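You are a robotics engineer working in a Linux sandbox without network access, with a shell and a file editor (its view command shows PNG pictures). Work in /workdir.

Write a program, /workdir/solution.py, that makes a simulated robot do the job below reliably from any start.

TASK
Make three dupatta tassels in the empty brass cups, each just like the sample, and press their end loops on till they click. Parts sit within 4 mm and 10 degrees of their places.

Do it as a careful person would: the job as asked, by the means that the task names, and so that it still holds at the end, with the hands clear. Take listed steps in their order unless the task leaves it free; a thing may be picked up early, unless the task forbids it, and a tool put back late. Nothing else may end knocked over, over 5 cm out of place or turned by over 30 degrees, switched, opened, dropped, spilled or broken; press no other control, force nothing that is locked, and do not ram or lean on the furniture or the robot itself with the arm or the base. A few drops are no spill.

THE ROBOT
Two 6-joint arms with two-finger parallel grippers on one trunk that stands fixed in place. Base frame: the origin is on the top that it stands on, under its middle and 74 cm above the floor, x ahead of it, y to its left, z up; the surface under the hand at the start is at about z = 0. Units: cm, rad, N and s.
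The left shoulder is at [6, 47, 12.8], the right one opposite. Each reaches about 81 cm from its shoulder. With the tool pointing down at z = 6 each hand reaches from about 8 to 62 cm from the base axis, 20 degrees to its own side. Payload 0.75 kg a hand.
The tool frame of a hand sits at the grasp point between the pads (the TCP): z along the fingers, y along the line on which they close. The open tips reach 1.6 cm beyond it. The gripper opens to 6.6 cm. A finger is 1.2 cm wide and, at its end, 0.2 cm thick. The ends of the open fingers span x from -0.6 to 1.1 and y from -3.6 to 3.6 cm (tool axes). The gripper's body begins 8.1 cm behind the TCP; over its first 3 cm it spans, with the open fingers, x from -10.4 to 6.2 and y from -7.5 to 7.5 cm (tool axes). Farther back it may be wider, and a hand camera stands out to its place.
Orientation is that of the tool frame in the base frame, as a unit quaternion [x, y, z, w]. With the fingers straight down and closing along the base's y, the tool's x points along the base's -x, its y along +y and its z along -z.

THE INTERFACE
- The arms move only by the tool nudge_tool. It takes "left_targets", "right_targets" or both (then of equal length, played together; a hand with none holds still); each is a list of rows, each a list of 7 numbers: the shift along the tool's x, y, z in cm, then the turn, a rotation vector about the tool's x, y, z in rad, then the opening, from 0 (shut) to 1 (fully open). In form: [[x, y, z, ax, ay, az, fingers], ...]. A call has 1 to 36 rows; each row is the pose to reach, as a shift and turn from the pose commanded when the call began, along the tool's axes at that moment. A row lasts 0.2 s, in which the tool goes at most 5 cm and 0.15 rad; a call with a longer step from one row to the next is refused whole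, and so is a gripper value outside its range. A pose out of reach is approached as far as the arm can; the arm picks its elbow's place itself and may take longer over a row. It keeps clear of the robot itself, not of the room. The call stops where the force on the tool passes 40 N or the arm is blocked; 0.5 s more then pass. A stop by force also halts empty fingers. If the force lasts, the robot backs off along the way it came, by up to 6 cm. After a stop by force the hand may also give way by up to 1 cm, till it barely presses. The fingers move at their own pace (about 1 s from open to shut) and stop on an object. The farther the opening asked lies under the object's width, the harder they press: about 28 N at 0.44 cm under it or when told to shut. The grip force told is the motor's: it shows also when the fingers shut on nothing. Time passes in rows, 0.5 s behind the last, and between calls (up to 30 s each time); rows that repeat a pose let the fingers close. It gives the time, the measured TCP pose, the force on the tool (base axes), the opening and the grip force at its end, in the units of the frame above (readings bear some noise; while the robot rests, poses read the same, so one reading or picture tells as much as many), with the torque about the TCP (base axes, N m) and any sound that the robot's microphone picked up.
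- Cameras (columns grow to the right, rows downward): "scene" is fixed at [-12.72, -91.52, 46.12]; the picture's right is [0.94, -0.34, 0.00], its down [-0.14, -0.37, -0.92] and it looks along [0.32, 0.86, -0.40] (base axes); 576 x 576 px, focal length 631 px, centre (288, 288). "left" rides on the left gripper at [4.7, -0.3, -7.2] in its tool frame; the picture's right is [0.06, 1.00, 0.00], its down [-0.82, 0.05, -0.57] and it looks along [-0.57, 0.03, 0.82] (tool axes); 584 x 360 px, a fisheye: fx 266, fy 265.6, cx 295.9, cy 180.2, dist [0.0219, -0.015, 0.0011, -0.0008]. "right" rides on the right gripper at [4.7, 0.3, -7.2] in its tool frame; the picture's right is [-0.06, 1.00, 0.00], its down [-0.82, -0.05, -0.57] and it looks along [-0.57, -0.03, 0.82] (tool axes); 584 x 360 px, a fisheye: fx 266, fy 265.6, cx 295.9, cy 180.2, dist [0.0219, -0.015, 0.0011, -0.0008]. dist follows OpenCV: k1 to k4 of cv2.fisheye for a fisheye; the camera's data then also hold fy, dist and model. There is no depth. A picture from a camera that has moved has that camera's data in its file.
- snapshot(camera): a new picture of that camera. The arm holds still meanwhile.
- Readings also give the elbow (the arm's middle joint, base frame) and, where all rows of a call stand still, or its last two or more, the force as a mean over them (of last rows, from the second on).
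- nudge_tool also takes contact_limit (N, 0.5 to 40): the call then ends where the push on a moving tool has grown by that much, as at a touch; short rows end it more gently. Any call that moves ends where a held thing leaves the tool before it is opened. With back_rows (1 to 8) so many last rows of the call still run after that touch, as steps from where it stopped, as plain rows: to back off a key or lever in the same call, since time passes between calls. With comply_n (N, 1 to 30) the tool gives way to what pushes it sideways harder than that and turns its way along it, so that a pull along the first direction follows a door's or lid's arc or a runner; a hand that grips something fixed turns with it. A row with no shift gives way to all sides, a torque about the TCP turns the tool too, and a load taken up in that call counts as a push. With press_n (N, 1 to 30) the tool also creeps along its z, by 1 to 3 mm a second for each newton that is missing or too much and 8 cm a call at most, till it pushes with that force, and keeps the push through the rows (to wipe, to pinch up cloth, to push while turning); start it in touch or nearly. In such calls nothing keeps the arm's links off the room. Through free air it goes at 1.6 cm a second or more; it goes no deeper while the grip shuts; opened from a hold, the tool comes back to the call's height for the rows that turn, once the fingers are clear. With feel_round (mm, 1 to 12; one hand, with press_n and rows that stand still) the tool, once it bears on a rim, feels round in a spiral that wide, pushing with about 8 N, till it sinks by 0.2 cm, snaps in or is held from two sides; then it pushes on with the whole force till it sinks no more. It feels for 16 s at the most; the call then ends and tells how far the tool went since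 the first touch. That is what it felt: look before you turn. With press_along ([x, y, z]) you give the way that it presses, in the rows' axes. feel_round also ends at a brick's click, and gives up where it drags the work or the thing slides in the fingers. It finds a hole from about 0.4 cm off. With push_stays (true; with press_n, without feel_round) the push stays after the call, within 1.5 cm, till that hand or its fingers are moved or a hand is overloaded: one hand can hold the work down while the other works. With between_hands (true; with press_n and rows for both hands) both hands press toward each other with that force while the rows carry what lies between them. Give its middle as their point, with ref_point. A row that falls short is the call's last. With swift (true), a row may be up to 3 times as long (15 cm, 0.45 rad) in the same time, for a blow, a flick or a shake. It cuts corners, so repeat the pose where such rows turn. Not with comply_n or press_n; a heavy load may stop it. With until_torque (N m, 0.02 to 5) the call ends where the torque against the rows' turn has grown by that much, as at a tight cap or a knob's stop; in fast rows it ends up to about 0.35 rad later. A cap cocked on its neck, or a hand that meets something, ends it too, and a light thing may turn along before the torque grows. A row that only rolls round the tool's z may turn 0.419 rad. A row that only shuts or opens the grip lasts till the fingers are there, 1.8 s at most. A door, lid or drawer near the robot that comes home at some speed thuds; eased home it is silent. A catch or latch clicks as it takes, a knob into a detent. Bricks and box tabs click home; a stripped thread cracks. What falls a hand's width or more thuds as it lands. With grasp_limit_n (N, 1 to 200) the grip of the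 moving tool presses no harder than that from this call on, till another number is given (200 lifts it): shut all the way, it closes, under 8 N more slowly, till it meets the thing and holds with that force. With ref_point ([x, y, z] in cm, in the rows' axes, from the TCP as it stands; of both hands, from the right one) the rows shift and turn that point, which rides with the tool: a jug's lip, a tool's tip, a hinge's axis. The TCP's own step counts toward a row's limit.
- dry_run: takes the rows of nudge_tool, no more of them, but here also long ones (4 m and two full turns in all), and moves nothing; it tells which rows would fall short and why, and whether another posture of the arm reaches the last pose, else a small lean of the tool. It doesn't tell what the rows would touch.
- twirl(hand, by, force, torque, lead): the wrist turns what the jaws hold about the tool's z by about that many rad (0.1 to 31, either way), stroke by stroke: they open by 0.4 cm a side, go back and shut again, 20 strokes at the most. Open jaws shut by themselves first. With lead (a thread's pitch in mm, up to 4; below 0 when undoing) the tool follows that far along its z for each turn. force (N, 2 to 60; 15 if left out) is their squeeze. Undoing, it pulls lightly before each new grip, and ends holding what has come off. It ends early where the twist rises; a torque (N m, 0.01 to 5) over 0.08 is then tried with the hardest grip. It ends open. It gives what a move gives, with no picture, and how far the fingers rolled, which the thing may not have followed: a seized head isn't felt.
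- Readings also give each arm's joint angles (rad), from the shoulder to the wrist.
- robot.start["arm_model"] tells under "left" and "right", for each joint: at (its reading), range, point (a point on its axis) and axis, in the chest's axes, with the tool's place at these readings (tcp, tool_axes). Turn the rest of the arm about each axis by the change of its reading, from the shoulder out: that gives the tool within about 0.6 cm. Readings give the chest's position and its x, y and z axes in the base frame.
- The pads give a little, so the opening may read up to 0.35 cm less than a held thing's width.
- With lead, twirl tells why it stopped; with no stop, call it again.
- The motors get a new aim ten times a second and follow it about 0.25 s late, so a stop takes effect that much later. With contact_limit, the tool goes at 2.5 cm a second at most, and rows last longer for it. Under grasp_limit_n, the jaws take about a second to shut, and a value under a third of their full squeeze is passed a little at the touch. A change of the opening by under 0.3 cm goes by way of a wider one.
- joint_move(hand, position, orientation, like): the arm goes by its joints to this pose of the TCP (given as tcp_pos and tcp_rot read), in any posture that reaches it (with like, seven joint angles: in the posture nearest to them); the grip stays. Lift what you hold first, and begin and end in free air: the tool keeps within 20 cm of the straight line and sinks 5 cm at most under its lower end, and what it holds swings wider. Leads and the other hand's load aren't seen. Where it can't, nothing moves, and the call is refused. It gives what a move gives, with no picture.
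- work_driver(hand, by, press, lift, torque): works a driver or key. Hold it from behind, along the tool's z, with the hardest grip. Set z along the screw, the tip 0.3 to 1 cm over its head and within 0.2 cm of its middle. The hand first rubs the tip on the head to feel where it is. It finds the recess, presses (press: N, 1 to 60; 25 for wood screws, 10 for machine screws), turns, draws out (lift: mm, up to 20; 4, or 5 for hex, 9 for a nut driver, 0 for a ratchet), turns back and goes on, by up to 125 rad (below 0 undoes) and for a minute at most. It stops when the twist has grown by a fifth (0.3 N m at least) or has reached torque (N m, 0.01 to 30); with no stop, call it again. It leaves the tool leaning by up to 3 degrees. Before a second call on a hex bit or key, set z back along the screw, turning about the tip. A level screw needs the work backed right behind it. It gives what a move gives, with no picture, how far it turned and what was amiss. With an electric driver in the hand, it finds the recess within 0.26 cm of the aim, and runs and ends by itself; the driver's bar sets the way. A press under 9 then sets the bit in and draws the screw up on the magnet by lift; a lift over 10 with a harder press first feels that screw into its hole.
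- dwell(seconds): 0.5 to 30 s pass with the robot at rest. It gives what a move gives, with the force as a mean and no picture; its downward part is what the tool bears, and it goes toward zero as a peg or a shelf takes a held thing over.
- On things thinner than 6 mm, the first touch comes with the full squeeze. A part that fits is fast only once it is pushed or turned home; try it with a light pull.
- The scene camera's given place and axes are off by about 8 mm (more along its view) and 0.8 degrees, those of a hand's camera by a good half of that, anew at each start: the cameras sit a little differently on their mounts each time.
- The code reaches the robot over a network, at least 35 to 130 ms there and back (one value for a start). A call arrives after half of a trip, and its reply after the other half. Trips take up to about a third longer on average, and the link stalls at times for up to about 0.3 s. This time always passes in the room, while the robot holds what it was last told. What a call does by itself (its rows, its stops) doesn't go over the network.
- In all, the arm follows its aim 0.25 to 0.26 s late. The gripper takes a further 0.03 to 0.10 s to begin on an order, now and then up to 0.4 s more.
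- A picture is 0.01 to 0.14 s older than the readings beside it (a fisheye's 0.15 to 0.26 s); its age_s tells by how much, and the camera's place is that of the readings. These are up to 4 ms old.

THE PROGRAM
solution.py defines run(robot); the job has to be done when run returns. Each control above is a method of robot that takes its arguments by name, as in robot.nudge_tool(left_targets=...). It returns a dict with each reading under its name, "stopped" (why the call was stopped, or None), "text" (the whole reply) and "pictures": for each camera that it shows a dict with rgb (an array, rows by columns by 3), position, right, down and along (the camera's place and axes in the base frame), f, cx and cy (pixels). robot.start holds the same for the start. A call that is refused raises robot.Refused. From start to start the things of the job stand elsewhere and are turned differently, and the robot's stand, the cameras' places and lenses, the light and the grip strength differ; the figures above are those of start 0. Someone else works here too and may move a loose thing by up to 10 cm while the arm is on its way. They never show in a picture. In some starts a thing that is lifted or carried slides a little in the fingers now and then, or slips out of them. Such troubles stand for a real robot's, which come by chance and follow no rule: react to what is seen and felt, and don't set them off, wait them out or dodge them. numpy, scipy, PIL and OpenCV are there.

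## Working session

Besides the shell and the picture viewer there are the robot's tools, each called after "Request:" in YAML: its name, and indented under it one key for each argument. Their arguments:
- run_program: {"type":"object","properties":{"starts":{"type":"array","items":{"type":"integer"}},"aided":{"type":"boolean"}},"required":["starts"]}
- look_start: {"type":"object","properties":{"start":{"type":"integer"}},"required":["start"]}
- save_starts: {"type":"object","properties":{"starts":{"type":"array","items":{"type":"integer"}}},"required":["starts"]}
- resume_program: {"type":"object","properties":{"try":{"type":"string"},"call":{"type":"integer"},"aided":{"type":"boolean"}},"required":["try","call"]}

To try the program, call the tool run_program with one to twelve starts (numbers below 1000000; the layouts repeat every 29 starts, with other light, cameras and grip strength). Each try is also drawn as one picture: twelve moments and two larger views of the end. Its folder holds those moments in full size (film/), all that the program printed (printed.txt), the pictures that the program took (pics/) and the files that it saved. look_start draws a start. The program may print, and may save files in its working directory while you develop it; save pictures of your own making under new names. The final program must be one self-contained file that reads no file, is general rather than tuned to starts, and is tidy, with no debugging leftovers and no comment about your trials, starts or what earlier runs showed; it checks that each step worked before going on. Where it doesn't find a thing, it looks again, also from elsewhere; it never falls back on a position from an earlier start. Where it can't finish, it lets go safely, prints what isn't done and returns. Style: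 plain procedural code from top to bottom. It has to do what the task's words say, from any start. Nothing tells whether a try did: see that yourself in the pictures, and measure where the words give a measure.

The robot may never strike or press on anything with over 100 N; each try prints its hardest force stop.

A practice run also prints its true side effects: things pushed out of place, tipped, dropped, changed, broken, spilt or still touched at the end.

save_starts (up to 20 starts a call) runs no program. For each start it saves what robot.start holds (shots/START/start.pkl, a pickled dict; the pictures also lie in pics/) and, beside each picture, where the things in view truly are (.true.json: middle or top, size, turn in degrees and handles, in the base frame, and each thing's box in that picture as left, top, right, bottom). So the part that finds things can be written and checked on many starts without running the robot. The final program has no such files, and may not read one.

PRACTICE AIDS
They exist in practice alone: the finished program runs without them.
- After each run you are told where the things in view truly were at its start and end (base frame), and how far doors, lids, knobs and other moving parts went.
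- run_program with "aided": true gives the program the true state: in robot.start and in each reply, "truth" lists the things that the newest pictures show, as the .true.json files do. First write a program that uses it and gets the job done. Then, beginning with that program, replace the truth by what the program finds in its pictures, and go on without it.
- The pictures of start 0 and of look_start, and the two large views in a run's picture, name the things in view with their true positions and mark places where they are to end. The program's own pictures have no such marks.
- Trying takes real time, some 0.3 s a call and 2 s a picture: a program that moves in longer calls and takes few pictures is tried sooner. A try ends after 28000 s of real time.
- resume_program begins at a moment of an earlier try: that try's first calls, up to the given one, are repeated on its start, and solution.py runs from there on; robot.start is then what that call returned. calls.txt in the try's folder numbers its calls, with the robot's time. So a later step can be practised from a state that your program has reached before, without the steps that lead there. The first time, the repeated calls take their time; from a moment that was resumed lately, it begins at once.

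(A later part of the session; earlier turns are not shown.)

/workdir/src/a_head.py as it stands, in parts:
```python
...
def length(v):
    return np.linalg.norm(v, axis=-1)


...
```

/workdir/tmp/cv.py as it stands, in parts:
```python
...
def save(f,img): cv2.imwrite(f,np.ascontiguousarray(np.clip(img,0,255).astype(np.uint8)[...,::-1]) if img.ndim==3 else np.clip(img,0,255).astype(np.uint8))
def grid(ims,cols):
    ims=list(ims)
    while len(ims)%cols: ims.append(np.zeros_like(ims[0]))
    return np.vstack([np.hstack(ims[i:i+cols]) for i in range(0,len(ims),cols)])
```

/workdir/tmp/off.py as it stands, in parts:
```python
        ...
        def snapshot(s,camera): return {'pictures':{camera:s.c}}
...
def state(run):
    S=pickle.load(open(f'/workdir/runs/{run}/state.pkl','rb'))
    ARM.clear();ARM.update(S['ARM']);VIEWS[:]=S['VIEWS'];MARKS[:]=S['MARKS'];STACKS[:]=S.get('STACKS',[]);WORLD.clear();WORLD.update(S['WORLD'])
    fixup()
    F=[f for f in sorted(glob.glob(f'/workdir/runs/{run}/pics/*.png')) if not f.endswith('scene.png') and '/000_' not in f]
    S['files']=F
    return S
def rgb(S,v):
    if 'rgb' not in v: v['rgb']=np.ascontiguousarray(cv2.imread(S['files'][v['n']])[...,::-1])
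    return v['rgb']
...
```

```bash
cd /workdir; cat tmp/off.py tmp/ed.py; ls runs/010_start7 runs/010_start7/pics | head -30
```

```text
from cv import load,pics,save,grid,pickle,sys
import time,glob
exec(''.join(open(f).read() for f in sorted(glob.glob('/workdir/src/[a-y]_*.py'))))
def truths(L):
    TT={}
    for tag,r in L:
        for t in r.get('truth',[]): TT[t['name'],tuple(t['centre'])]=t
    return list(TT.values())
NAME={'bead':'large bead','pearl':'pearl bead','cap':'bell cap','loop':'end loop','spare':'spare bead','tassel':'silk tassel'}
def replay(run):
    L=load(run);ARM.clear();VIEWS.clear();MARKS.clear();WORLD.clear()
    for h in HANDS: load_arm(h,L[0][1])
    class Rb:
        def snapshot(s,camera): return {'pictures':{camera:s.c}}
    WORLD['robot']=rb=Rb()
    for c in pics(L):
        if c['name']=='scene' or c['tag'] in('fing','start'): continue
        take_reading(c['name'],c['read']);rb.c=c;snap(c['name'])
    return L
def show(view,scale=1):
    im=cv2.resize(view['rgb'],None,fx=scale,fy=scale,interpolation=cv2.INTER_CUBIC)
    for s in view['sights']:
        for p in s['pixels']: cv2.circle(im,tuple(np.round((p+.5)*scale-.5).astype(int)),0,(255,0,255) if 'mark' in s else (255,0,0),-1)
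        cv2.putText(im,s['kind'][:2],tuple((s['pixels'].max(0)*scale).astype(int)),0,.4,(0,0,255))
    return im
import os
def calibrated(s,fresh=False):
    f=f'/workdir/tmp/cal{s}.pkl'
    if fresh or not os.path.exists(f):
        L=replay(f'006_start{s}');T=truths(L)
        for h in HANDS:
            V=[v for v in VIEWS if v['hand']==h]
            calibrate_mount(h,V);ARM[h]['table colour']=table_colour(V)
        for v in VIEWS: place_view(v);v['sights']=spot_parts(v)
        for gate in(4,3,2,1.2): gather(VIEWS,gate);adjust(3)
        for v in VIEWS: v['sights']=spot_parts(v)
        for gate in(1.2,.8): gather(VIEWS,gate);adjust(3)
        pickle.dump((ARM,VIEWS,MARKS,T),open(f,'wb'))
    A,V,M,T=pickle.load(open(f,'rb'))
    ARM.clear();ARM.update(A);VIEWS[:]=V;MARKS[:]=M;WORLD.clear();fixup()
    for v in V:
        for s in v['sights']: s['lift']=middle_of(s['kind'])
    E=[]
    for m in MARKS:
        X=np.array([[*t['centre'][:2],t['foot_top_z'][0]] for t in T if t['name']==NAME[m['kind']]]);E.append(m['foot']-X[length(X-m['foot']).argmin()])
    return T,np.median(E,0)*[1,1,0]
def fixup():
    for a in ARM.values(): a['links']=length(np.diff(np.vstack([a['point'][[1,2,4]],a['tcp']]),axis=0))
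def note(*a): pass
def truth_miss(*a): return ''
truth_load=truth_tip=truth_miss
def state(run):
    S=pickle.load(open(f'/workdir/runs/{run}/state.pkl','rb'))
    ARM.clear();ARM.update(S['ARM']);VIEWS[:]=S['VIEWS'];MARKS[:]=S['MARKS'];STACKS[:]=S.get('STACKS',[]);WORLD.clear();WORLD.update(S['WORLD'])
    fixup()
    F=[f for f in sorted(glob.glob(f'/workdir/runs/{run}/pics/*.png')) if not f.endswith('scene.png') and '/000_' not in f]
    S['files']=F
    return S
def rgb(S,v):
    if 'rgb' not in v: v['rgb']=np.ascontiguousarray(cv2.imread(S['files'][v['n']])[...,::-1])
    return v['rgb']
def side(S,v,foot,w,z0,z1,ppc,axis=UP):
    """picture resampled on the upright plane through foot facing the camera"""
    a=unit(np.cross(foot-v['eye'],axis))
    u,z=np.meshgrid(np.arange(-w*ppc,w*ppc+.1)/ppc,np.arange(z1*ppc,z0*ppc-.1,-1)/ppc)
    p=pixels_of(v,foot+u[...,None]*a+z[...,None]*axis).astype(np.float32)
    return cv2.remap(rgb(S,v),p,None,cv2.INTER_CUBIC)
def sub(f,a,b,n=1):
    f='/workdir/'+f;s=open(f).read();assert s.count(a)>=1,(f,a);open(f,'w').write(s.replace(a,b) if n==0 else s.replace(a,b,n))
def between(f,a,b,new):
    f='/workdir/'+f;s=open(f).read();i=s.index(a);j=s.index(b,i) if b else len(s);open(f,'w').write(s[:i]+new+s[j:])
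H,B,V,M,P,F,G,J,Z=['src/'+x+'.py' for x in 'a_head b_arm c_vision d_map e_plan f_survey g_hands h_job z_run'.split()]
runs/010_start7:
calls.txt
film
film.png
out.txt
pics
printed.txt
solution.py
state.pkl

runs/010_start7/pics:
000_left.json
000_left.png
000_right.json
000_right.png
000_scene.json
000_scene.png
007_left.json
007_left.png
009_left.json
009_left.png
012_left.json
012_left.png
014_left.json
014_left.png
016_left.json
016_left.png
019_left.json
019_left.png
021_left.json
```

```bash
cd /workdir; cat tmp/cv.py | head -40; cat > tmp/p1.py <<'E'
from off import *
ims=[]
for run,ns in (('010_start7',[92,96,125]),('010_start5',[92,105,124]),('010_start15',[102,106,110])):
    S=state(run)
    for n in ns:
        v=S['ALL'][n];im=rgb(S,v)
        ims.append(cv2.resize(im[130:330,190:410],None,fx=2,fy=2,interpolation=cv2.INTER_CUBIC))
save('tmp/a.png',grid(ims,3))
E
rm -f tmp/a.png; cd tmp && python3 p1.py 2>&1 | tail -3; ls /workdir/tmp/a.png /workdir/tmp/tmp 2>&1
```

```text
import pickle,numpy as np,cv2,sys
from scipy.optimize import least_squares
from scipy.spatial.transform import Rotation as Rot
from scipy import ndimage as ndi
np.set_printoptions(suppress=True,precision=2,linewidth=200)
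def proj(c,X):
    r=np.hypot(X[...,0],X[...,1])+1e-12; th=np.arctan2(r,X[...,2]); k=c['dist']
    td=th*(1+k[0]*th**2+k[1]*th**4+k[2]*th**6+k[3]*th**8)
    return np.stack([c['cx']+c['f']*td*X[...,0]/r,c['cy']+c['fy']*td*X[...,1]/r],-1)
def ray(c,U):
    x=(U[...,0]-c['cx'])/c['f'];y=(U[...,1]-c['cy'])/c['fy'];td=np.hypot(x,y)+1e-12;th=td.copy();k=c['dist']
    for _ in range(6): th=td/(1+k[0]*th**2+k[1]*th**4+k[2]*th**6+k[3]*th**8)
    return np.stack([np.sin(th)*x/td,np.sin(th)*y/td,np.cos(th)],-1)
def RC(c): return Rot.from_matrix(np.array([c['right'],c['down'],c['along']]).T).as_matrix()
def samp(img,U):
    return cv2.remap(img,U[...,0].astype(np.float32),U[...,1].astype(np.float32),cv2.INTER_CUBIC,borderMode=cv2.BORDER_REPLICATE)
def circ(c,img,d,a):
    # refine direction d, angular radius a
    for it in range(3):
        e1=np.cross(d,[0,1,0]);e1/=np.linalg.norm(e1);e2=np.cross(d,e1)
        ph=np.linspace(0,2*np.pi,40,endpoint=False)[:,None]; w=max(0.35*a/(it+1),3/266); rr=a+np.linspace(-w,w,31)[None]
        D=d+np.tan(rr)[...,None]*(np.cos(ph)[...,None]*e1+np.sin(ph)[...,None]*e2)
        P=samp(img,proj(c,D))
        P=np.log(P+10); P=np.concatenate([P-P.mean(-1,keepdims=True),0.35*P.mean(-1,keepdims=True)],-1)
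        g=np.linalg.norm(ndi.gaussian_filter1d(P,1.5,axis=1,order=1),axis=-1)
        k=g[:,2:-2].argmax(1)+2; r=rr[0][k]; x=np.tan(r)*np.cos(ph[:,0]);y=np.tan(r)*np.sin(ph[:,0])
        s=least_squares(lambda v:(np.hypot(x-v[0],y-v[1])-v[2])*266,[0,0,a],loss='cauchy',f_scale=0.5)
        d=d+s.x[0]*e1+s.x[1]*e2;d/=np.linalg.norm(d);a=np.arctan(s.x[2])
    return d,a,np.mean(abs(s.fun)<0.8)
def blobs(c):
    img=c['rgb'].astype(np.float32); hsv=cv2.cvtColor(cv2.GaussianBlur(c['rgb'],(0,0),0.8),cv2.COLOR_RGB2HSV).astype(int)
    H,S,V=hsv[...,0]*2,hsv[...,1],hsv[...,2]
    out=[]
    for n,m in dict(teal=(H>140)&(H<200)&(S>90)&(V>40),white=(S<65)&(V>135),pink=((H>325)|(H<5))&(S>60)&(S<170)&(V>110),yel=(H>35)&(H<58)&(S>165)&(V>140)).items():
        m=ndi.binary_fill_holes(ndi.binary_opening(m)); lab,k=ndi.label(m)
        for i in range(1,k+1):
            y,x=np.nonzero(lab==i)
            if len(x)<25 or len(x)>4000 or y.min()<2: continue
            U=np.stack([x,y],-1).astype(float);D=ray(c,U);d=D.mean(0);d/=np.linalg.norm(d)
            a=np.sqrt(2*np.mean(np.sum((D-d)**2,1)))
ls: cannot access '/workdir/tmp/a.png': No such file or directory
ls: cannot access '/workdir/tmp/tmp': No such file or directory
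```

```bash
cd /workdir; grep -n "def save" -A8 tmp/cv.py; grep -n "def grid" -A6 tmp/cv.py; cd tmp; python3 p1.py; ls -la /workdir/tmp/*.png | tail -3
```

```text
57:def save(f,img): cv2.imwrite(f,np.ascontiguousarray(np.clip(img,0,255).astype(np.uint8)[...,::-1]) if img.ndim==3 else np.clip(img,0,255).astype(np.uint8))
58-def grid(ims,cols):
59-    ims=list(ims)
60-    while len(ims)%cols: ims.append(np.zeros_like(ims[0]))
61-    return np.vstack([np.hstack(ims[i:i+cols]) for i in range(0,len(ims),cols)])
58:def grid(ims,cols):
59-    ims=list(ims)
60-    while len(ims)%cols: ims.append(np.zeros_like(ims[0]))
61-    return np.vstack([np.hstack(ims[i:i+cols]) for i in range(0,len(ims),cols)])
-rw-r--r-- 1 agent agent 2255348 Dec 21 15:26 /workdir/tmp/b.png
-rw-r--r-- 1 agent agent   71464 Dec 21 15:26 /workdir/tmp/lay.png
```

```bash
cd /workdir; sed -i "s#'tmp/a.png'#'/workdir/tmp/a.png'#" tmp/p1.py; python3 tmp/p1.py; ls -la tmp/a.png
```

```text
-rw-r--r-- 1 agent agent 1496552 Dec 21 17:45 tmp/a.png
```

View /workdir/tmp/a.png

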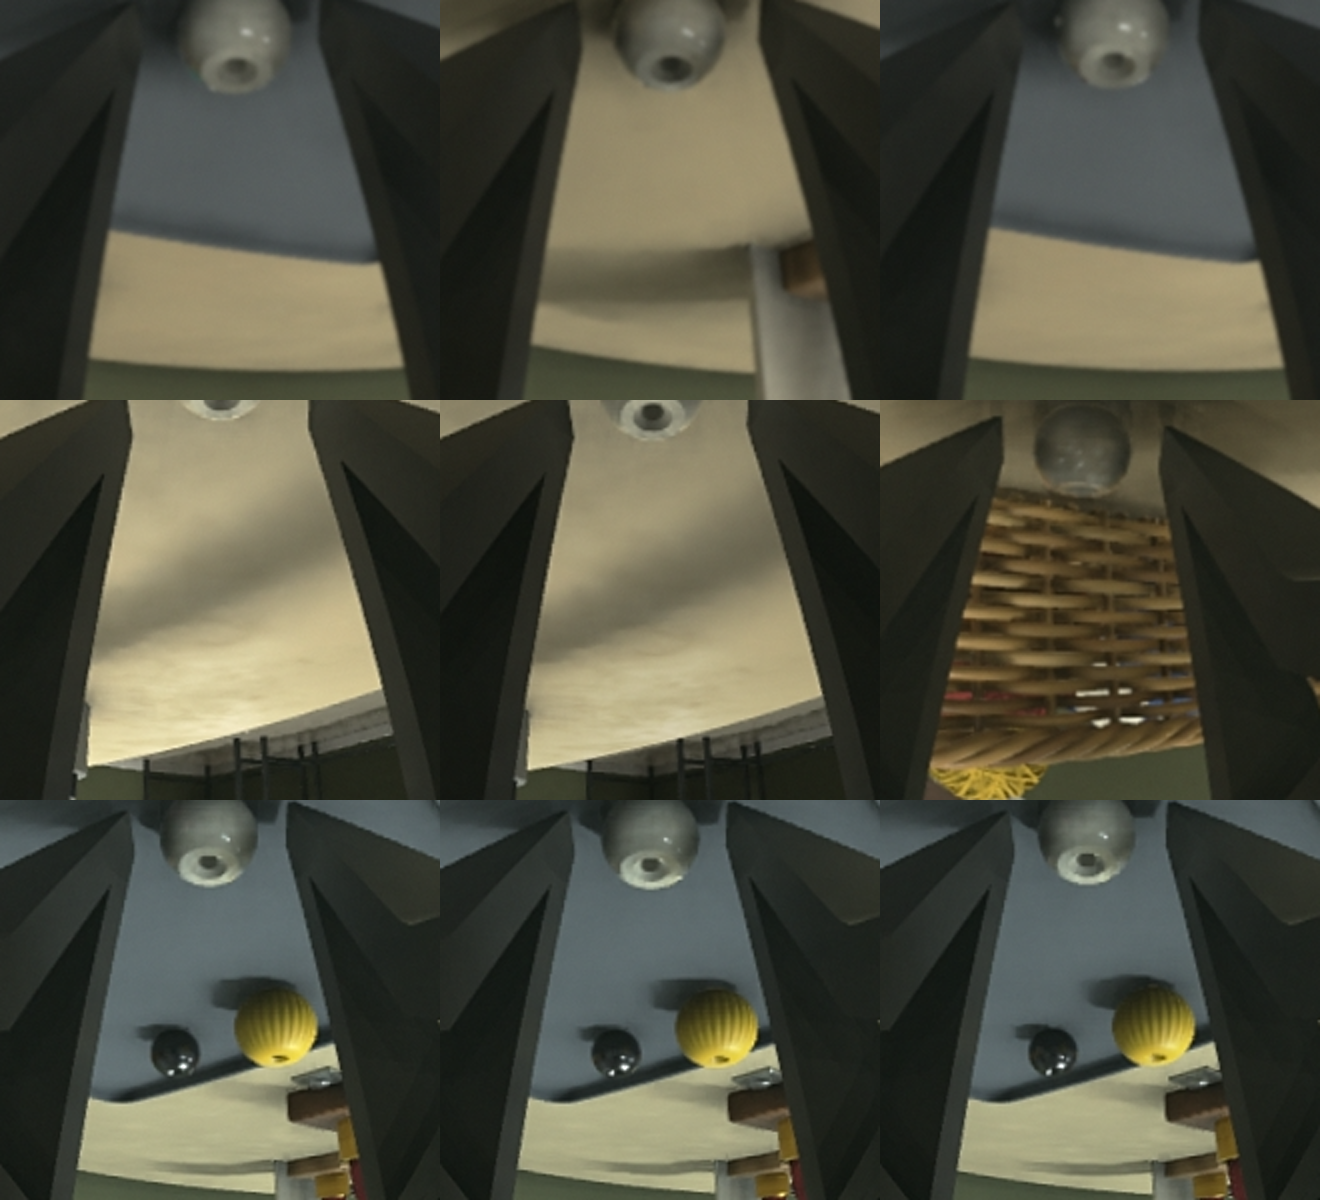

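```bash
cd /workdir; echo == 0; grep -n "SOUND 493" runs/010_start0/out.txt; awk '/SOUND 462/{f=1} f' runs/010_start0/out.txt | grep -v "sight\|located" | sed -n 1,62p | cut -c1-200
```

```text
== 0
495:SOUND 493 snap
SOUND 462 snap
  press 0 [-0.03 -0.07 -0.07] [2.5, 3.9, 6.5] 1.21 snap | T-e [-0.28  0.15 -0.08] tilt 0
  ring 4.022682658654872 {'name': 'end loop', 'centre': [27.5, -7.1, 15.2], 'size': [1.4, 1.3, 2.6], 'yaw': 91.0, 'tilt': 0, 'foot_top_z': [13.9, 16.5]}
travel right 18 5.8 2
MOVE loop [ 30.31 -33.22   0.4 ] to [27.76  6.97  1.8 ] right 18 rooms 4.6 4.9 headings [10.06 68.04] 579.8 call 468 pic 121
travel right 9 6.5 2
   sink [-0.    0.08  0.25] 0.04
   sink [ 0.04  0.02 -0.01] 0.02
  gripped 1.2 27.5 off [-0.07  0.07 -0.13] moved [-0.06 -0.08 -0.14]
  grasp | T-e [-0.26  0.18  0.14] tilt 1
  load [-0.13 -0.01 -0.07] by size [-0.09 -0.01 -0.14] lean [ 0.  0. -0.] match 1.0 width 1.2 | T-e [-0.25  0.21  0.12] tilt 1
travel right 30 1.8 3
  load [-0.  0. -0.] by size [ 0.04 -0.   -0.08] lean [-0.  0.  0.] match 1.0 width 1.19 | T-e [-0.22  0.03 -0.01] tilt 1
  tip [-0.03 -0.15 12.9 ] guess [ 0.04 -0.25 12.9 ] 0.72 | T-tip [-0.13  0.18] tilt 0
   sink [0.05 0.01 0.49] 0.02
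   sink [ 0.11 -0.08  0.43] 0.25
   sink [ 0.08 -0.09  0.26] 0.34
   sink [-0.06  0.06 -0.2 ] 0.07
   centre [-0.02 -0.2  -0.24]
   centre [ 0.   -0.   -0.16]
  hover [ 0.   -0.   -0.16] | T-e [-0.22  0.11 -0.04] tilt 2
   sink [0.04 0.16 0.6 ] 0.31
   sink [-0.05 -0.04  0.17] 0.07
   sink [0.09 0.05 0.06] 0.12
  entered True [ 0.09  0.05 -0.34] pin moved [ 0. -0.  0.] | T-e [-0.31  0.06  0.04] tilt 2
SOUND 493 snap
  press 0 [-0.11 -0.09 -0.1 ] [-0.8, -4.0, 2.4] 1.2 snap | T-e [-0.3   0.09  0.05] tilt 1
SOUND 496 thud
  ring -89.97731734134513 {'name': 'end loop', 'centre': [27.5, -7.1, 15.2], 'size': [1.4, 1.3, 2.6], 'yaw': 91.0, 'tilt': 0, 'foot_top_z': [13.9, 16.5]}
travel right 31 5.4 2
MOVE loop [ 33.82 -40.77   0.4 ] to [27.75 -0.03  1.8 ] right 18 rooms 1.7 3.8 headings [15.17 65.15] 616.7 call 499 pic 129
travel right 2 6.5 2
   sink [ 0.14 -0.03  0.5 ] 0.25
   sink [ 0.17 -0.02  0.52] 0.52
   centre [0.12 0.   0.52]
  gripped 1.13 27.9 off [ 0.2  -0.01  0.49] moved [-0.06  0.08  0.01]
  grasp | T-e [-0.23  0.2  -0.01] tilt 1
  load [-0.03 -0.03 -0.01] by size [-0.02 -0.03 -0.04] lean [-0.  0.  0.] match 1.0 width 1.13 | T-e [-0.25  0.23 -0.01] tilt 1
travel right 32 1.8 3
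  load [-0.  0. -0.] by size [-0.01  0.    0.01] lean [-0.  0.  0.] match 1.0 width 1.13 | T-e [-0.24  0.15 -0.06] tilt 1
  tip [-0.03 -0.19 12.9 ] guess [ 0.01 -0.12 12.9 ] 0.72 | T-tip [-0.12  0.12] tilt 0
   sink [-0.02  0.04  0.58] 0.03
   sink [-0.07  0.04  0.36] 0.1
   sink [-0.13  0.02  0.04] 0.06
   centre [-0.12  0.02  0.02]
   centre [-0.07 -0.02  0.02]
   centre [ 0.08  0.08 -0.05]
   centre [ 0.06 -0.15 -0.08]
  hover [ 0.06 -0.15 -0.08] | T-e [-0.19  0.14 -0.12] tilt 2
   sink [-0.09 -0.08  0.35] 0
   sink [ 0.01 -0.06 -0.06] 0
  entered True [ 0.01 -0.06 -0.46] pin moved [-0.04 -0.05  0.  ] | T-e [-0.25  0.15 -0.14] tilt 1
SOUND 525 snap
  press 0 [ 0.   -0.05 -0.05] [-0.1, -1.6, 5.7] 1.13 snap | T-e [-0.24  0.14 -0.1 ] tilt 1
  ring 8.022682658654865 {'name': 'end loop', 'centre': [27.6, 0.0, 15.2], 'size': [1.4, 1.3, 2.6], 'yaw': -82.0, 'tilt': 0, 'foot_top_z': [13.9, 16.5]}
travel left 1 23.5 2
travel right 25 7.1 2
DONE
END t 653.8 calls 531 pics 136 cpu 70
```

```bash
cd /workdir; echo == 2; awk '/TROUBLE a cap is not where it was 223/{f=1} f' runs/010_start2/out.txt | grep -v "sink\|centre" | cut -c1-200 | head -75; grep -B8 "TROUBLE a cap is not where it was 223" runs/010_start2/out.txt | cut -c1-200
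```

```text
== 2
TROUBLE a cap is not where it was 223.7 call 159 pic 44
travel left 15 4.3 2
  found cap [18.13 10.58 -0.  ] | T-e [-0.53  0.22  0.  ] tilt 0
MOVE cap [18.13 10.58 -0.  ] to [33.04 11.53  1.8 ] left 18 rooms 7.9 4.5 headings [-71.58 -52.68] 229.8 call 163 pic 45
travel left 15 7.7 2
   sight cap (0.95, 1.0, 0.022, array([ 0.17, -0.7 , -0.46], dtype=float32))
  located [ 0.   -0.03  0.  ] | T-e [-0.53  0.25 -0.  ] tilt 0
   sight cap (0.9, 1.0, 0.023, array([ 0.16, -0.71, -0.41], dtype=float32))
  located [0.01 0.03 0.  ] | T-e [-0.54  0.22 -0.  ] tilt 0
   sight cap (0.82, 1.0, 0.02, array([ 0.15, -0.67, -0.48], dtype=float32))
  located [ 0.   -0.03 -0.  ] | T-e [-0.54  0.25  0.  ] tilt 0
  gripped 2.53 33.1 off [-0.14  0.   -0.01] moved [-0.05 -0.03 -0.01]
  grasp | T-e [-0.54  0.27  0.01] tilt 0
  load [-0.01  0.01 -0.01] by size [-0.01  0.01 -0.01] lean [ 0. -0. -0.] match 0.79 width 2.53 | T-e [-0.46  0.27  0.08] tilt 0
travel left 18 1.7 4
STOPPED 175 stopped in row 12 (left hand): the held thing left the tool; the commanded pose is now the measured one
TROUBLE the left hand was stopped: stopped in row 12 (left hand): the held thing left the tool; the commanded pose is now the measured one 247.5 call 175 pic 49
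travel left 8 7.2 2
  found cap [28.03 12.1  -0.  ] | T-e [-0.73  0.3   0.1 ] tilt 126
travel left 15 13.0 2
MOVE cap [40.43 -1.56 -0.04] to [32.81 -2.49  1.8 ] right 10 rooms 1.2 4.2 headings [52.85 58.94] 260.6 call 181 pic 50
travel right 29 1.6 3
   sight cap (0.98, 1.0, -0.0, array([ 0.18, -0.72, -0.43], dtype=float32))
  located [-0.07 -0.01  0.04] | T-e [-0.35  0.67 -0.  ] tilt 0
   sight cap (0.98, 1.0, 0.02, array([ 0.19, -0.76, -0.44], dtype=float32))
  located [ 0.01 -0.01  0.  ] | T-e [-0.36  0.68 -0.  ] tilt 0
   sight cap (0.92, 1.0, 0.015, array([ 0.19, -0.71, -0.48], dtype=float32))
  located [-0.   -0.04 -0.  ] | T-e [-0.36  0.73  0.  ] tilt 0
  gripped 2.38 32.9 off [ 0.15 -0.02 -0.14] moved [0.06 0.14 0.  ]
  grasp | T-e [-0.33  0.58 -0.  ] tilt 0
  load [ 0.08 -0.01  0.04] by size [ 0.1  -0.01  0.01] lean [-0.  0.  0.] match 0.92 width 2.38 | T-e [-0.38  0.58 -0.02] tilt 1
travel right 14 1.7 3
  load [-0.  0. -0.] by size [ 0.01  0.   -0.03] lean [ 0.  0. -0.] match 0.87 width 2.38 | T-e [-0.4   0.61  0.02] tilt 0
   sight tassel (0.89, 0.48, -0.015, array([ 0.81,  0.25, -0.87], dtype=float32))
  tip [ 0.04 -0.09 12.9 ] guess [ 0.32  0.04 12.9 ] 0.35 | T-tip [-0.35  0.48] tilt 0
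  hover [-0.   -0.03  0.04] | T-e [-0.38  0.57  0.06] tilt 0
   sight tassel (0.89, 0.45, 0.008, array([ 0.78,  0.22, -0.94], dtype=float32))
  entered True [ 0.03  0.01 -0.88] pin moved [-0.03 -0.07  0.  ] | T-e [-0.4   0.54 -0.02] tilt 0
  seated [ 0.06 -0.1   0.15] | T-e [-0.37  0.58  0.05] tilt 0
   sight cap (0.92, 1.0, 0.008, array([ 0.15, -0.71, -0.46], dtype=float32))
  located [ 0.03 -0.06 -0.  ] | T-e [-0.3   0.64  0.  ] tilt 0
travel right 24 3.2 2
MOVE cap [28.03 12.1  -0.  ] to [33.04 11.53  1.8 ] left 34 rooms 0.9 4.5 headings [  2.25 -52.68] 301.4 call 211 pic 57
travel left 29 3.5 3
   sight cap (0.22, 1.0, -0.002, array([ 0.13, -0.39, -0.66], dtype=float32))
TROUBLE a cap is not where it was 306.2 call 213 pic 58
travel left 26 6.5 2
  found cap [28.25 12.05 -0.  ] | T-e [-0.95  0.35  0.1 ] tilt 126
travel left 15 15.6 2
MOVE cap [ 17.69 -21.81  -0.03] to [32.93  4.53  1.8 ] right 18 rooms 0.4 1.7 headings [ 5.09 62.4 ] 320.0 call 218 pic 59
travel right 24 7.4 2
   sight cap (1.0, 1.0, -0.013, array([ 0.16, -0.72, -0.44], dtype=float32))
  located [-0.09 -0.05  0.03] | T-e [0.09 0.37 0.  ] tilt 0
   sight cap (0.92, 1.0, 0.011, array([ 0.17, -0.73, -0.48], dtype=float32))
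  located [ 0.03 -0.03  0.  ] | T-e [ 0.06  0.4  -0.  ] tilt 0
   sight cap (0.91, 1.0, 0.016, array([ 0.16, -0.72, -0.66], dtype=float32))
  located [-0. -0. -0.] | T-e [0.06 0.4  0.  ] tilt 0
  gripped 2.52 32.4 off [-0.03  0.02 -0.07] moved [-0.01 -0.02 -0.02]
  grasp | T-e [0.08 0.42 0.02] tilt 0
  load [-0.01 -0.   -0.01] by size [-0.02 -0.01  0.01] lean [ 0. -0. -0.] match 0.94 width 2.52 | T-e [-0.01  0.41  0.06] tilt 0
travel right 28 1.8 3
  load [0.02 0.   0.01] by size [-0.01  0.    0.05] lean [-0.  0.  0.] match 0.81 width 2.52 | T-e [-0.43  0.58 -0.12] tilt 0
   sight tassel (0.89, 0.45, -0.007, array([ 0.73,  0.26, -0.9 ], dtype=float32))
  tip [ 0.01 -0.13 12.9 ] guess [ 0.26  0.14 12.9 ] 0.35 | T-tip [-0.44  0.6 ] tilt 0
  hover [-0.01  0.01  0.1 ] | T-e [-0.47  0.64 -0.1 ] tilt 1
   sight tassel (0.94, 0.45, 0.011, array([ 0.8 ,  0.24, -0.91], dtype=float32))
  entered True [ 0.04 -0.05 -1.03] pin moved [ 0.03 -0.12  0.  ] | T-e [-0.41  0.59 -0.07] tilt 1
  seated [0.04 0.11 0.1 ] | T-e [-0.47  0.57 -0.1 ] tilt 1
   sight cap (0.85, 1.0, 0.017, array([ 0.17, -0.72, -0.48], dtype=float32))
  located [ 0.02 -0.17 -0.  ] | T-e [-0.49  0.63  0.  ] tilt 0
travel right 28 3.4 2
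MOVE cap [28.25 12.05 -0.  ] to [33.04 11.53  1.8 ] left 34 rooms 0.7 4.0 headings [  2.48 -52.68] 360.4 call 248 pic 66
travel left 29 3.3 3
   sight cap (0.3, 1.0, -0.017, array([ 0.15, -0.55, -0.68], dtype=float32))
TROUBLE a cap is not where it was 365.2 call 250 pic 67
  seated [0.02 0.02 0.02] | T-e [-0.8   0.69  0.03] tilt 4
   sight tassel (0.94, 0.42, 0.006, array([ 0.79,  0.23, -1.22], dtype=float32))
  located [ 0.09 -0.19 -0.  ] | T-e [-0.63  0.67 -0.05] tilt 0
MOVE cap [23.58  6.75 -0.  ] to [33.04 11.53  1.8 ] left 18 rooms 3.0 4.5 headings [-66.41 -52.68] 216.3 call 155 pic 42
travel left 9 1.5 3
   sight cap (0.98, 1.0, 0.024, array([ 0.17, -0.7 , -0.51], dtype=float32))
  located [-0.   -0.06  0.  ] | T-e [-0.48  0.41 -0.  ] tilt 0
   sight cap (0.0, 1.0, 0.024, array([-0.01,  0.01, -0.18], dtype=float32))
TROUBLE a cap is not where it was 223.7 call 159 pic 44
```

```bash
cd /workdir; cat > tmp/p2.py <<'E'
from off import *
run=sys.argv[1];S=state(run)
for k in range(int(sys.argv[2]),int(sys.argv[3])+1):
    n,kw,r,A=S['CALLS'][k-1]
    h='left' if 'left_targets' in kw or kw.get('camera')=='left' or kw.get('hand')=='left' else 'right'
    rows=kw.get(h+'_targets',[])
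    print(k,n,h,len(rows),np.round(rows[-1],2) if rows else '','t',r.get('time_s'),r.get(h+'_tcp_pos'),'F',r.get(h+'_force'),'w',r.get(h+'_grip_width'),r.get(h+'_finger_force'),r.get('heard',''),r.get('stopped') or '')
    if len(sys.argv)>4:
        for t in r.get('truth',[]):
            if length(np.array(t['centre'][:2])-r[h+'_tcp_pos'][:2])<float(sys.argv[4]) and n=='snapshot': print('     ',t['name'],t['centre'],t['tilt'],t['yaw'])
E
python3 tmp/p2.py 010_start0 490 498 12; python3 tmp/p2.py 010_start0 461 466;python3 tmp/p2.py 010_start2 171 177
```

```text
490 nudge_tool right 2 [ 0.39  0.12  0.19  0.    0.02 -0.    0.  ] t 605.0 [27.61, 6.02, 16.25] F [8.5, 22.0, 5.3] w 1.2 28.3  
491 nudge_tool right 2 [-0.14 -0.    0.19  0.   -0.01 -0.01  0.  ] t 606.0 [27.74, 6.1, 16.13] F [8.9, 20.8, 5.6] w 1.2 28.3  
492 snapshot right 0  t None None F None w None None  
461 snapshot right 0  t None None F None w None None  
462 nudge_tool right 2 [ 0.26 -0.03  0.28 -0.    0.01  0.    0.  ] t 571.5 [27.42, -7.91, 15.89] F [2.5, 3.9, 6.5] w 1.21 28.4 snap 
463 nudge_tool right 2 [-0.39  0.12 -0.89  0.   -0.02 -0.    0.  ] t 572.5 [27.41, -7.9, 15.88] F [1.8, 4.8, 2.3] w 1.21 27.6  
464 nudge_tool right 1 [0.   0.   0.   0.   0.   0.   0.39] t 573.4 [27.44, -7.92, 15.87] F [2.6, 4.1, 1.3] w 2.49 0.1  
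465 nudge_tool right 7 [-1.03  0.63 -9.75 -0.01 -0.02 -0.02  0.39] t 575.4 [26.57, -9.3, 24.54] F [0.1, -0.9, -7.4] w 2.49 0.2  
466 snapshot right 0  t None None F None w None None  
171 snapshot left 0  t None None F None w None None  
172 nudge_tool left 1 [0. 0. 0. 0. 0. 0. 0.] t 242.4 [18.39, 11.85, 1.26] F [-1.0, 1.3, 6.6] w 2.53 33.1  
173 nudge_tool left 5 [-1.83  0.19 -4.66 -0.   -0.04 -0.01  0.  ] t 244.0 [18.36, 11.94, 4.49] F [1.6, -1.7, -8.0] w 2.53 33.1  
174 snapshot left 0  t None None F None w None None  
175 nudge_tool left 12 [ -6.3   15.49 -10.14  -0.11   0.05  -0.33   0.  ] t 247.5 [33.67, 12.05, 18.52] F [-2.8, 4.0, -3.5] w 0.0 26.0  stopped in row 12 (left hand): the held thing left the tool; the commanded pose is now the measured one
176 nudge_tool left 1 [0.   0.   0.   0.   0.   0.   0.61] t 248.9 [33.65, 12.06, 18.53] F [-0.1, 1.1, 0.3] w 4.03 0.1  
177 nudge_tool left 5 [-1.19  0.3  -5.18 -0.   -0.05 -0.    0.61] t 250.6 [33.64, 12.03, 22.66] F [0.6, -0.7, -6.5] w 4.03 0.3  Traceback (most recent call last):
  File "/workdir/tmp/p2.py", line 10, in <module>
    if length(np.array(t['centre'][:2])-r[h+'_tcp_pos'][:2])<float(sys.argv[4]) and n=='snapshot': print('     ',t['name'],t['centre'],t['tilt'],t['yaw'])
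                                        ~^^^^^^^^^^^^^^
KeyError: 'right_tcp_pos'
```

```bash
cd /workdir; python3 - <<'E'
import re
s=open('tmp/p2.py').read()
s=s.replace("    if len(sys.argv)>4:","    if h+'_tcp_pos' in r: last=r[h+'_tcp_pos']\n    if len(sys.argv)>4:").replace("r[h+'_tcp_pos'][:2]","last[:2]")
open('tmp/p2.py','w').write(s)
E
python3 tmp/p2.py 010_start0 491 498 12; sed -n 490,498p runs/010_start0/calls.txt | cut -c1-200; cat > tmp/p3.py <<'E'
from off import *
run=sys.argv[1];S=state(run)
ims=[rgb(S,S['ALL'][int(n)]) for n in sys.argv[2:]]
save('/workdir/tmp/a.png',grid(ims,2 if len(ims)<7 else 3))
E
rm -f tmp/a.png; python3 tmp/p3.py 010_start0 125 126 127 128
```

```text
491 nudge_tool right 2 [-0.14 -0.    0.19  0.   -0.01 -0.01  0.  ] t 606.0 [27.74, 6.1, 16.13] F [8.9, 20.8, 5.6] w 1.2 28.3  
492 snapshot right 0  t None None F None w None None  
      large bead [27.5, 0.0, 11.2] 0 -45.0
      silk tassel [27.6, 0.0, 8.2] 0 -86.0
      bell cap [27.6, -0.1, 9.2] 0 109.0
      pearl bead [27.6, -0.1, 13.1] 0 -95.0
      silk tassel [27.5, 7.0, 8.2] 0 -78.0
      bell cap [27.5, 7.0, 9.2] 0 -64.0
      large bead [27.6, 6.9, 11.2] 0 -72.0
      pearl bead [27.6, 7.0, 13.1] 0 -27.0
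      end loop [27.5, 6.9, 15.7] 2 -21.0
493 nudge_tool right 2 [ 0.81 -0.1   2.25  0.01  0.05  0.    0.  ] t 607.0 [27.54, 5.98, 15.72] F [-0.8, -4.0, 2.4] w 1.2 28.6 snap 
494 nudge_tool right 2 [-0.37  0.06 -1.31 -0.   -0.03  0.    0.  ] t 608.0 [27.52, 5.96, 15.74] F [-2.2, -5.6, -4.0] w 1.2 28.0  
495 nudge_tool right 1 [0.   0.   0.   0.   0.   0.   0.39] t 609.0 [27.52, 5.96, 15.75] F [1.1, 1.5, -1.3] w 2.58 0.1  
496 nudge_tool right 7 [-0.75  0.69 -7.89 -0.    0.02 -0.02  0.39] t 610.9 [26.71, 4.57, 24.37] F [-8.9, -23.2, -12.4] w 2.58 0.1 thud 
497 snapshot right 0  t None None F None w None None  
      silk tassel [27.5, -7.1, 8.2] 0 -96.0
      bell cap [27.5, -7.0, 9.2] 0 106.0
      large bead [27.5, 0.0, 11.2] 0 -45.0
      pearl bead [27.5, -7.0, 13.1] 0 172.0
      silk tassel [27.6, 0.0, 8.2] 0 -86.0
      bell cap [27.6, -0.1, 9.2] 0 109.0
      large bead [27.4, -7.0, 11.2] 0 153.0
      pearl bead [27.6, -0.1, 13.1] 0 -95.0
      silk tassel [36.4, 2.1, 1.2] 90 -132.0
      bell cap [37.2, 1.4, 1.2] 92 -133.0
      end loop [27.5, -7.1, 15.2] 0 91.0
498 nudge_tool right 20 [ 38.94 -27.94   1.17   0.26  -0.07   0.86   0.39] t 616.7 [32.14, -40.9, 11.14] F [9.3, 3.8, 1.5] w 2.58 0.1  
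490 605.0 s nudge_tool
491 606.0 s nudge_tool
492 606.1 s snapshot
493 607.0 s nudge_tool
494 608.0 s nudge_tool
495 609.0 s nudge_tool
496 610.9 s nudge_tool
497 611.0 s snapshot
498 616.7 s nudge_tool
```

View /workdir/tmp/a.png

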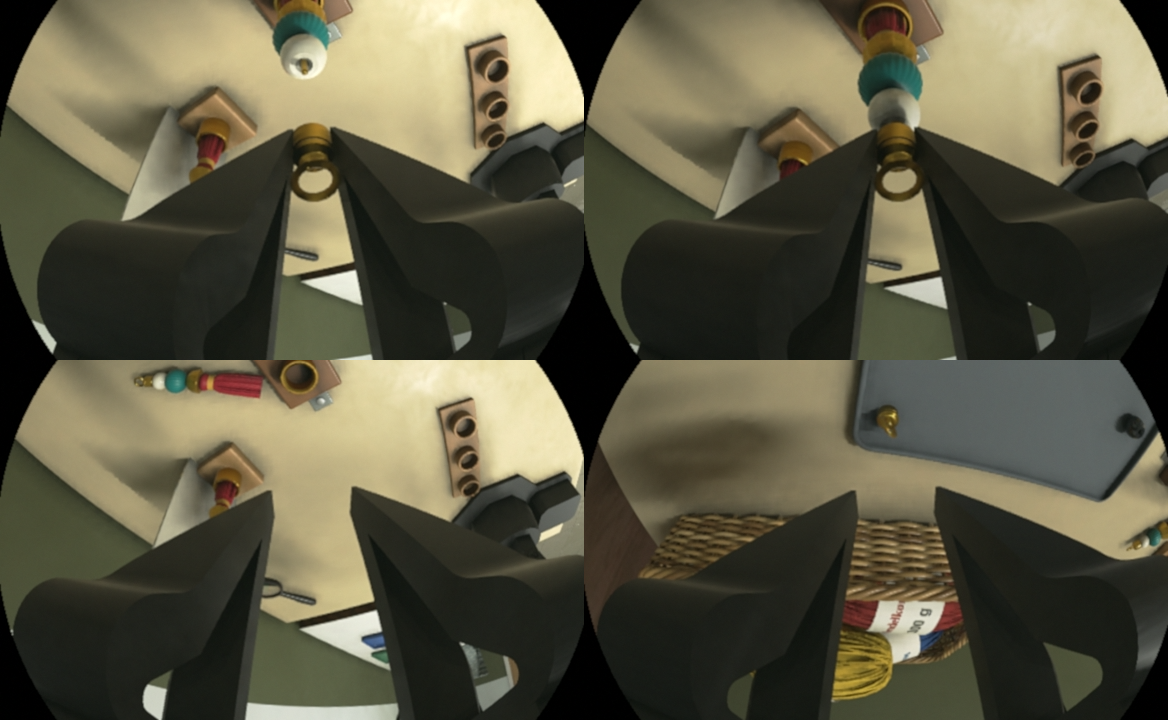

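```bash
cd /workdir; cat > tmp/p4.py <<'E'
from off import *
S=state('010_start0')
rows=S['CALLS'][495][1]['right_targets']
print(np.round(rows,3))
open('/workdir/solution.py','w').write('''
import numpy as np
from scipy.spatial.transform import Rotation as R
ROWS=%r
def show(r,tag):
    print(tag,r.get('right_tcp_pos'),r.get('right_force'),r.get('right_grip_width'),r.get('heard'))
    for t in r.get('truth',[]):
        if t['centre'][1]>1 and 24<t['centre'][0]<45 and t['centre'][1]<10: print('    ',t['name'],t['centre'],t['tilt'])
def run(robot):
    show(robot.snapshot(camera='right'),'pic')
    robot.snapshot(camera='scene')
    p,q=np.zeros(3),R.identity()
    for row in ROWS[:4]:
        P,Q=np.array(row[:3]),R.from_rotvec(row[3:6])
        r=robot.nudge_tool(right_targets=[[*q.inv().apply(P-p),*(q.inv()*Q).as_rotvec(),row[6]]])
        p,q=P,Q
        show(r,'move')
        show(robot.snapshot(camera='right'),'pic')
'''%rows)
E
python3 tmp/p4.py
```

```text
[[-0.41  0.29 -2.65 -0.   -0.02 -0.01  0.39]
 [-0.54  0.4  -4.67 -0.01 -0.02 -0.01  0.39]
 [-0.68  0.58 -6.93 -0.01 -0.02 -0.01  0.39]
 [-0.62  0.61 -6.64 -0.    0.02 -0.02  0.39]
 [-0.75  0.69 -7.89 -0.    0.02 -0.02  0.39]
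 [-0.75  0.69 -7.89 -0.    0.02 -0.02  0.39]
 [-0.75  0.69 -7.89 -0.    0.02 -0.02  0.39]]
```

Request:
resume_program:
  try: "010_start0"
  call: 495
  aided: true

```text
start 0: the program ran to its end; ended at 611 s after 10 calls; force stops 0; side effects: none; picture: runs/011_start0/film.png
truly, at the start (base frame, cm): silk tassel middle [12.7, 33.3, 7.2], turned -92.0 degrees; bell cap middle [37.8, -34.5, 0.8], turned 45.0 degrees; large bead middle [5.5, -12.2, 1.2], turned -20.0 degrees; pearl bead middle [24.2, -47.6, 0.8], turned 19.0 degrees; silk tassel middle [12.5, 27.5, 7.2], turned -92.0 degrees; bell cap middle [26.3, -31.9, 1.2], turned 71.0 degrees; large bead middle [38.4, -13.4, 1.2], turned 138.0 degrees; pearl bead middle [29.2, -39.7, 1.2], turned -141.0 degrees; silk tassel middle [12.3, 21.7, 7.2], turned -92.0 degrees; bell cap middle [16.3, -1.9, 0.8], turned -82.0 degrees; large bead middle [35.0, -1.9, 1.2], turned -129.0 degrees; pearl bead middle [11.3, -12.0, 0.8], turned 1.0 degrees; end loop middle [30.2, -33.0, 1.7], turned -71.0 degrees; end loop middle [33.8, -40.5, 1.7], turned -132.0 degrees; end loop middle [1.5, -16.7, 1.3], turned 129.0 degrees; magnifying glass middle [56.5, 48.0, 0.9], turned -65.0 degrees
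truly, at the end (base frame, cm): silk tassel middle [27.5, -7.0, 8.2], turned -97.0 degrees; bell cap middle [27.5, -7.0, 9.2], turned 106.0 degrees; large bead middle [27.5, 0.0, 11.2], turned -45.0 degrees; pearl bead middle [27.6, -7.0, 13.1], turned 172.0 degrees; silk tassel middle [27.6, 0.0, 8.2], turned -86.0 degrees; bell cap middle [27.5, -0.1, 9.2], turned 110.0 degrees; large bead middle [27.5, -7.0, 11.2], turned 152.0 degrees; pearl bead middle [27.5, 0.0, 13.1], turned -94.0 degrees; silk tassel middle [18.6, 8.4, 1.2], turned 30.0 degrees; bell cap middle [18.1, 9.2, 1.2], turned 32.0 degrees; large bead middle [17.0, 10.8, 1.3], turned 31.0 degrees; pearl bead middle [16.2, 12.6, 1.0], turned 30.0 degrees; end loop middle [15.1, 14.4, 1.1], turned 29.0 degrees; end loop middle [33.5, -40.6, 1.7], turned -132.0 degrees; end loop middle [27.5, -7.0, 15.2], turned 91.0 degrees; tassel stand middle [12.5, 27.6, 1.2], turned -92.0 degrees
pic None None None None
     silk tassel [27.7, 6.7, 8.3] 4
     bell cap [27.7, 6.7, 9.3] 4
     large bead [27.8, 6.5, 11.2] 4
     pearl bead [27.9, 6.6, 13.2] 4
     end loop [28.0, 6.4, 15.3] 4
move [27.34, 5.77, 16.84] [-0.7, -1.8, -8.3] 2.58 None
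     silk tassel [27.6, 6.6, 9.4] 4
     bell cap [27.6, 6.6, 10.4] 4
     large bead [27.6, 6.4, 12.3] 4
     pearl bead [27.7, 6.4, 14.3] 4
     end loop [27.7, 6.2, 16.4] 4
pic None None None None
     silk tassel [27.6, 6.6, 9.5] 4
     bell cap [27.6, 6.6, 10.4] 4
     large bead [27.6, 6.4, 12.4] 4
     pearl bead [27.7, 6.4, 14.3] 4
     end loop [27.7, 6.2, 16.4] 4
move [27.17, 5.51, 18.85] [-0.5, -3.1, -7.4] 2.58 None
     silk tassel [28.4, 5.8, 10.7] 8
     bell cap [28.3, 5.9, 11.7] 8
     large bead [28.1, 5.8, 13.6] 8
     pearl bead [27.9, 6.0, 15.6] 8
     end loop [27.5, 6.1, 17.7] 8
pic None None None None
     silk tassel [28.5, 5.8, 10.7] 8
     bell cap [28.3, 5.9, 11.7] 8
     large bead [28.1, 5.9, 13.6] 8
     pearl bead [28.0, 6.1, 15.6] 8
     end loop [27.6, 6.2, 17.7] 8
move [26.96, 5.09, 21.2] [-0.1, -3.3, -7.1] 2.58 thud
pic None None None None
move [26.81, 4.81, 23.16] [-8.4, -22.6, -10.3] 2.58 None
pic None None None None
```

```bash
cd /workdir; ls runs/011_start0/pics | tail -20; python3 - <<'E'
import cv2,glob,numpy as np
F=sorted(f for f in glob.glob('/workdir/runs/011_start0/pics/*_right.png'))[-5:]
ims=[cv2.resize(cv2.imread(f)[60:260,200:420],None,fx=2.2,fy=2.2,interpolation=cv2.INTER_CUBIC) for f in F[:3]]
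cv2.imwrite('/workdir/tmp/a.png',np.hstack(ims))
E
```

```text
541_right.json
541_right.png
542_scene.json
542_scene.png
544_right.json
544_right.png
546_right.json
546_right.png
548_right.json
548_right.png
550_right.json
550_right.png
```

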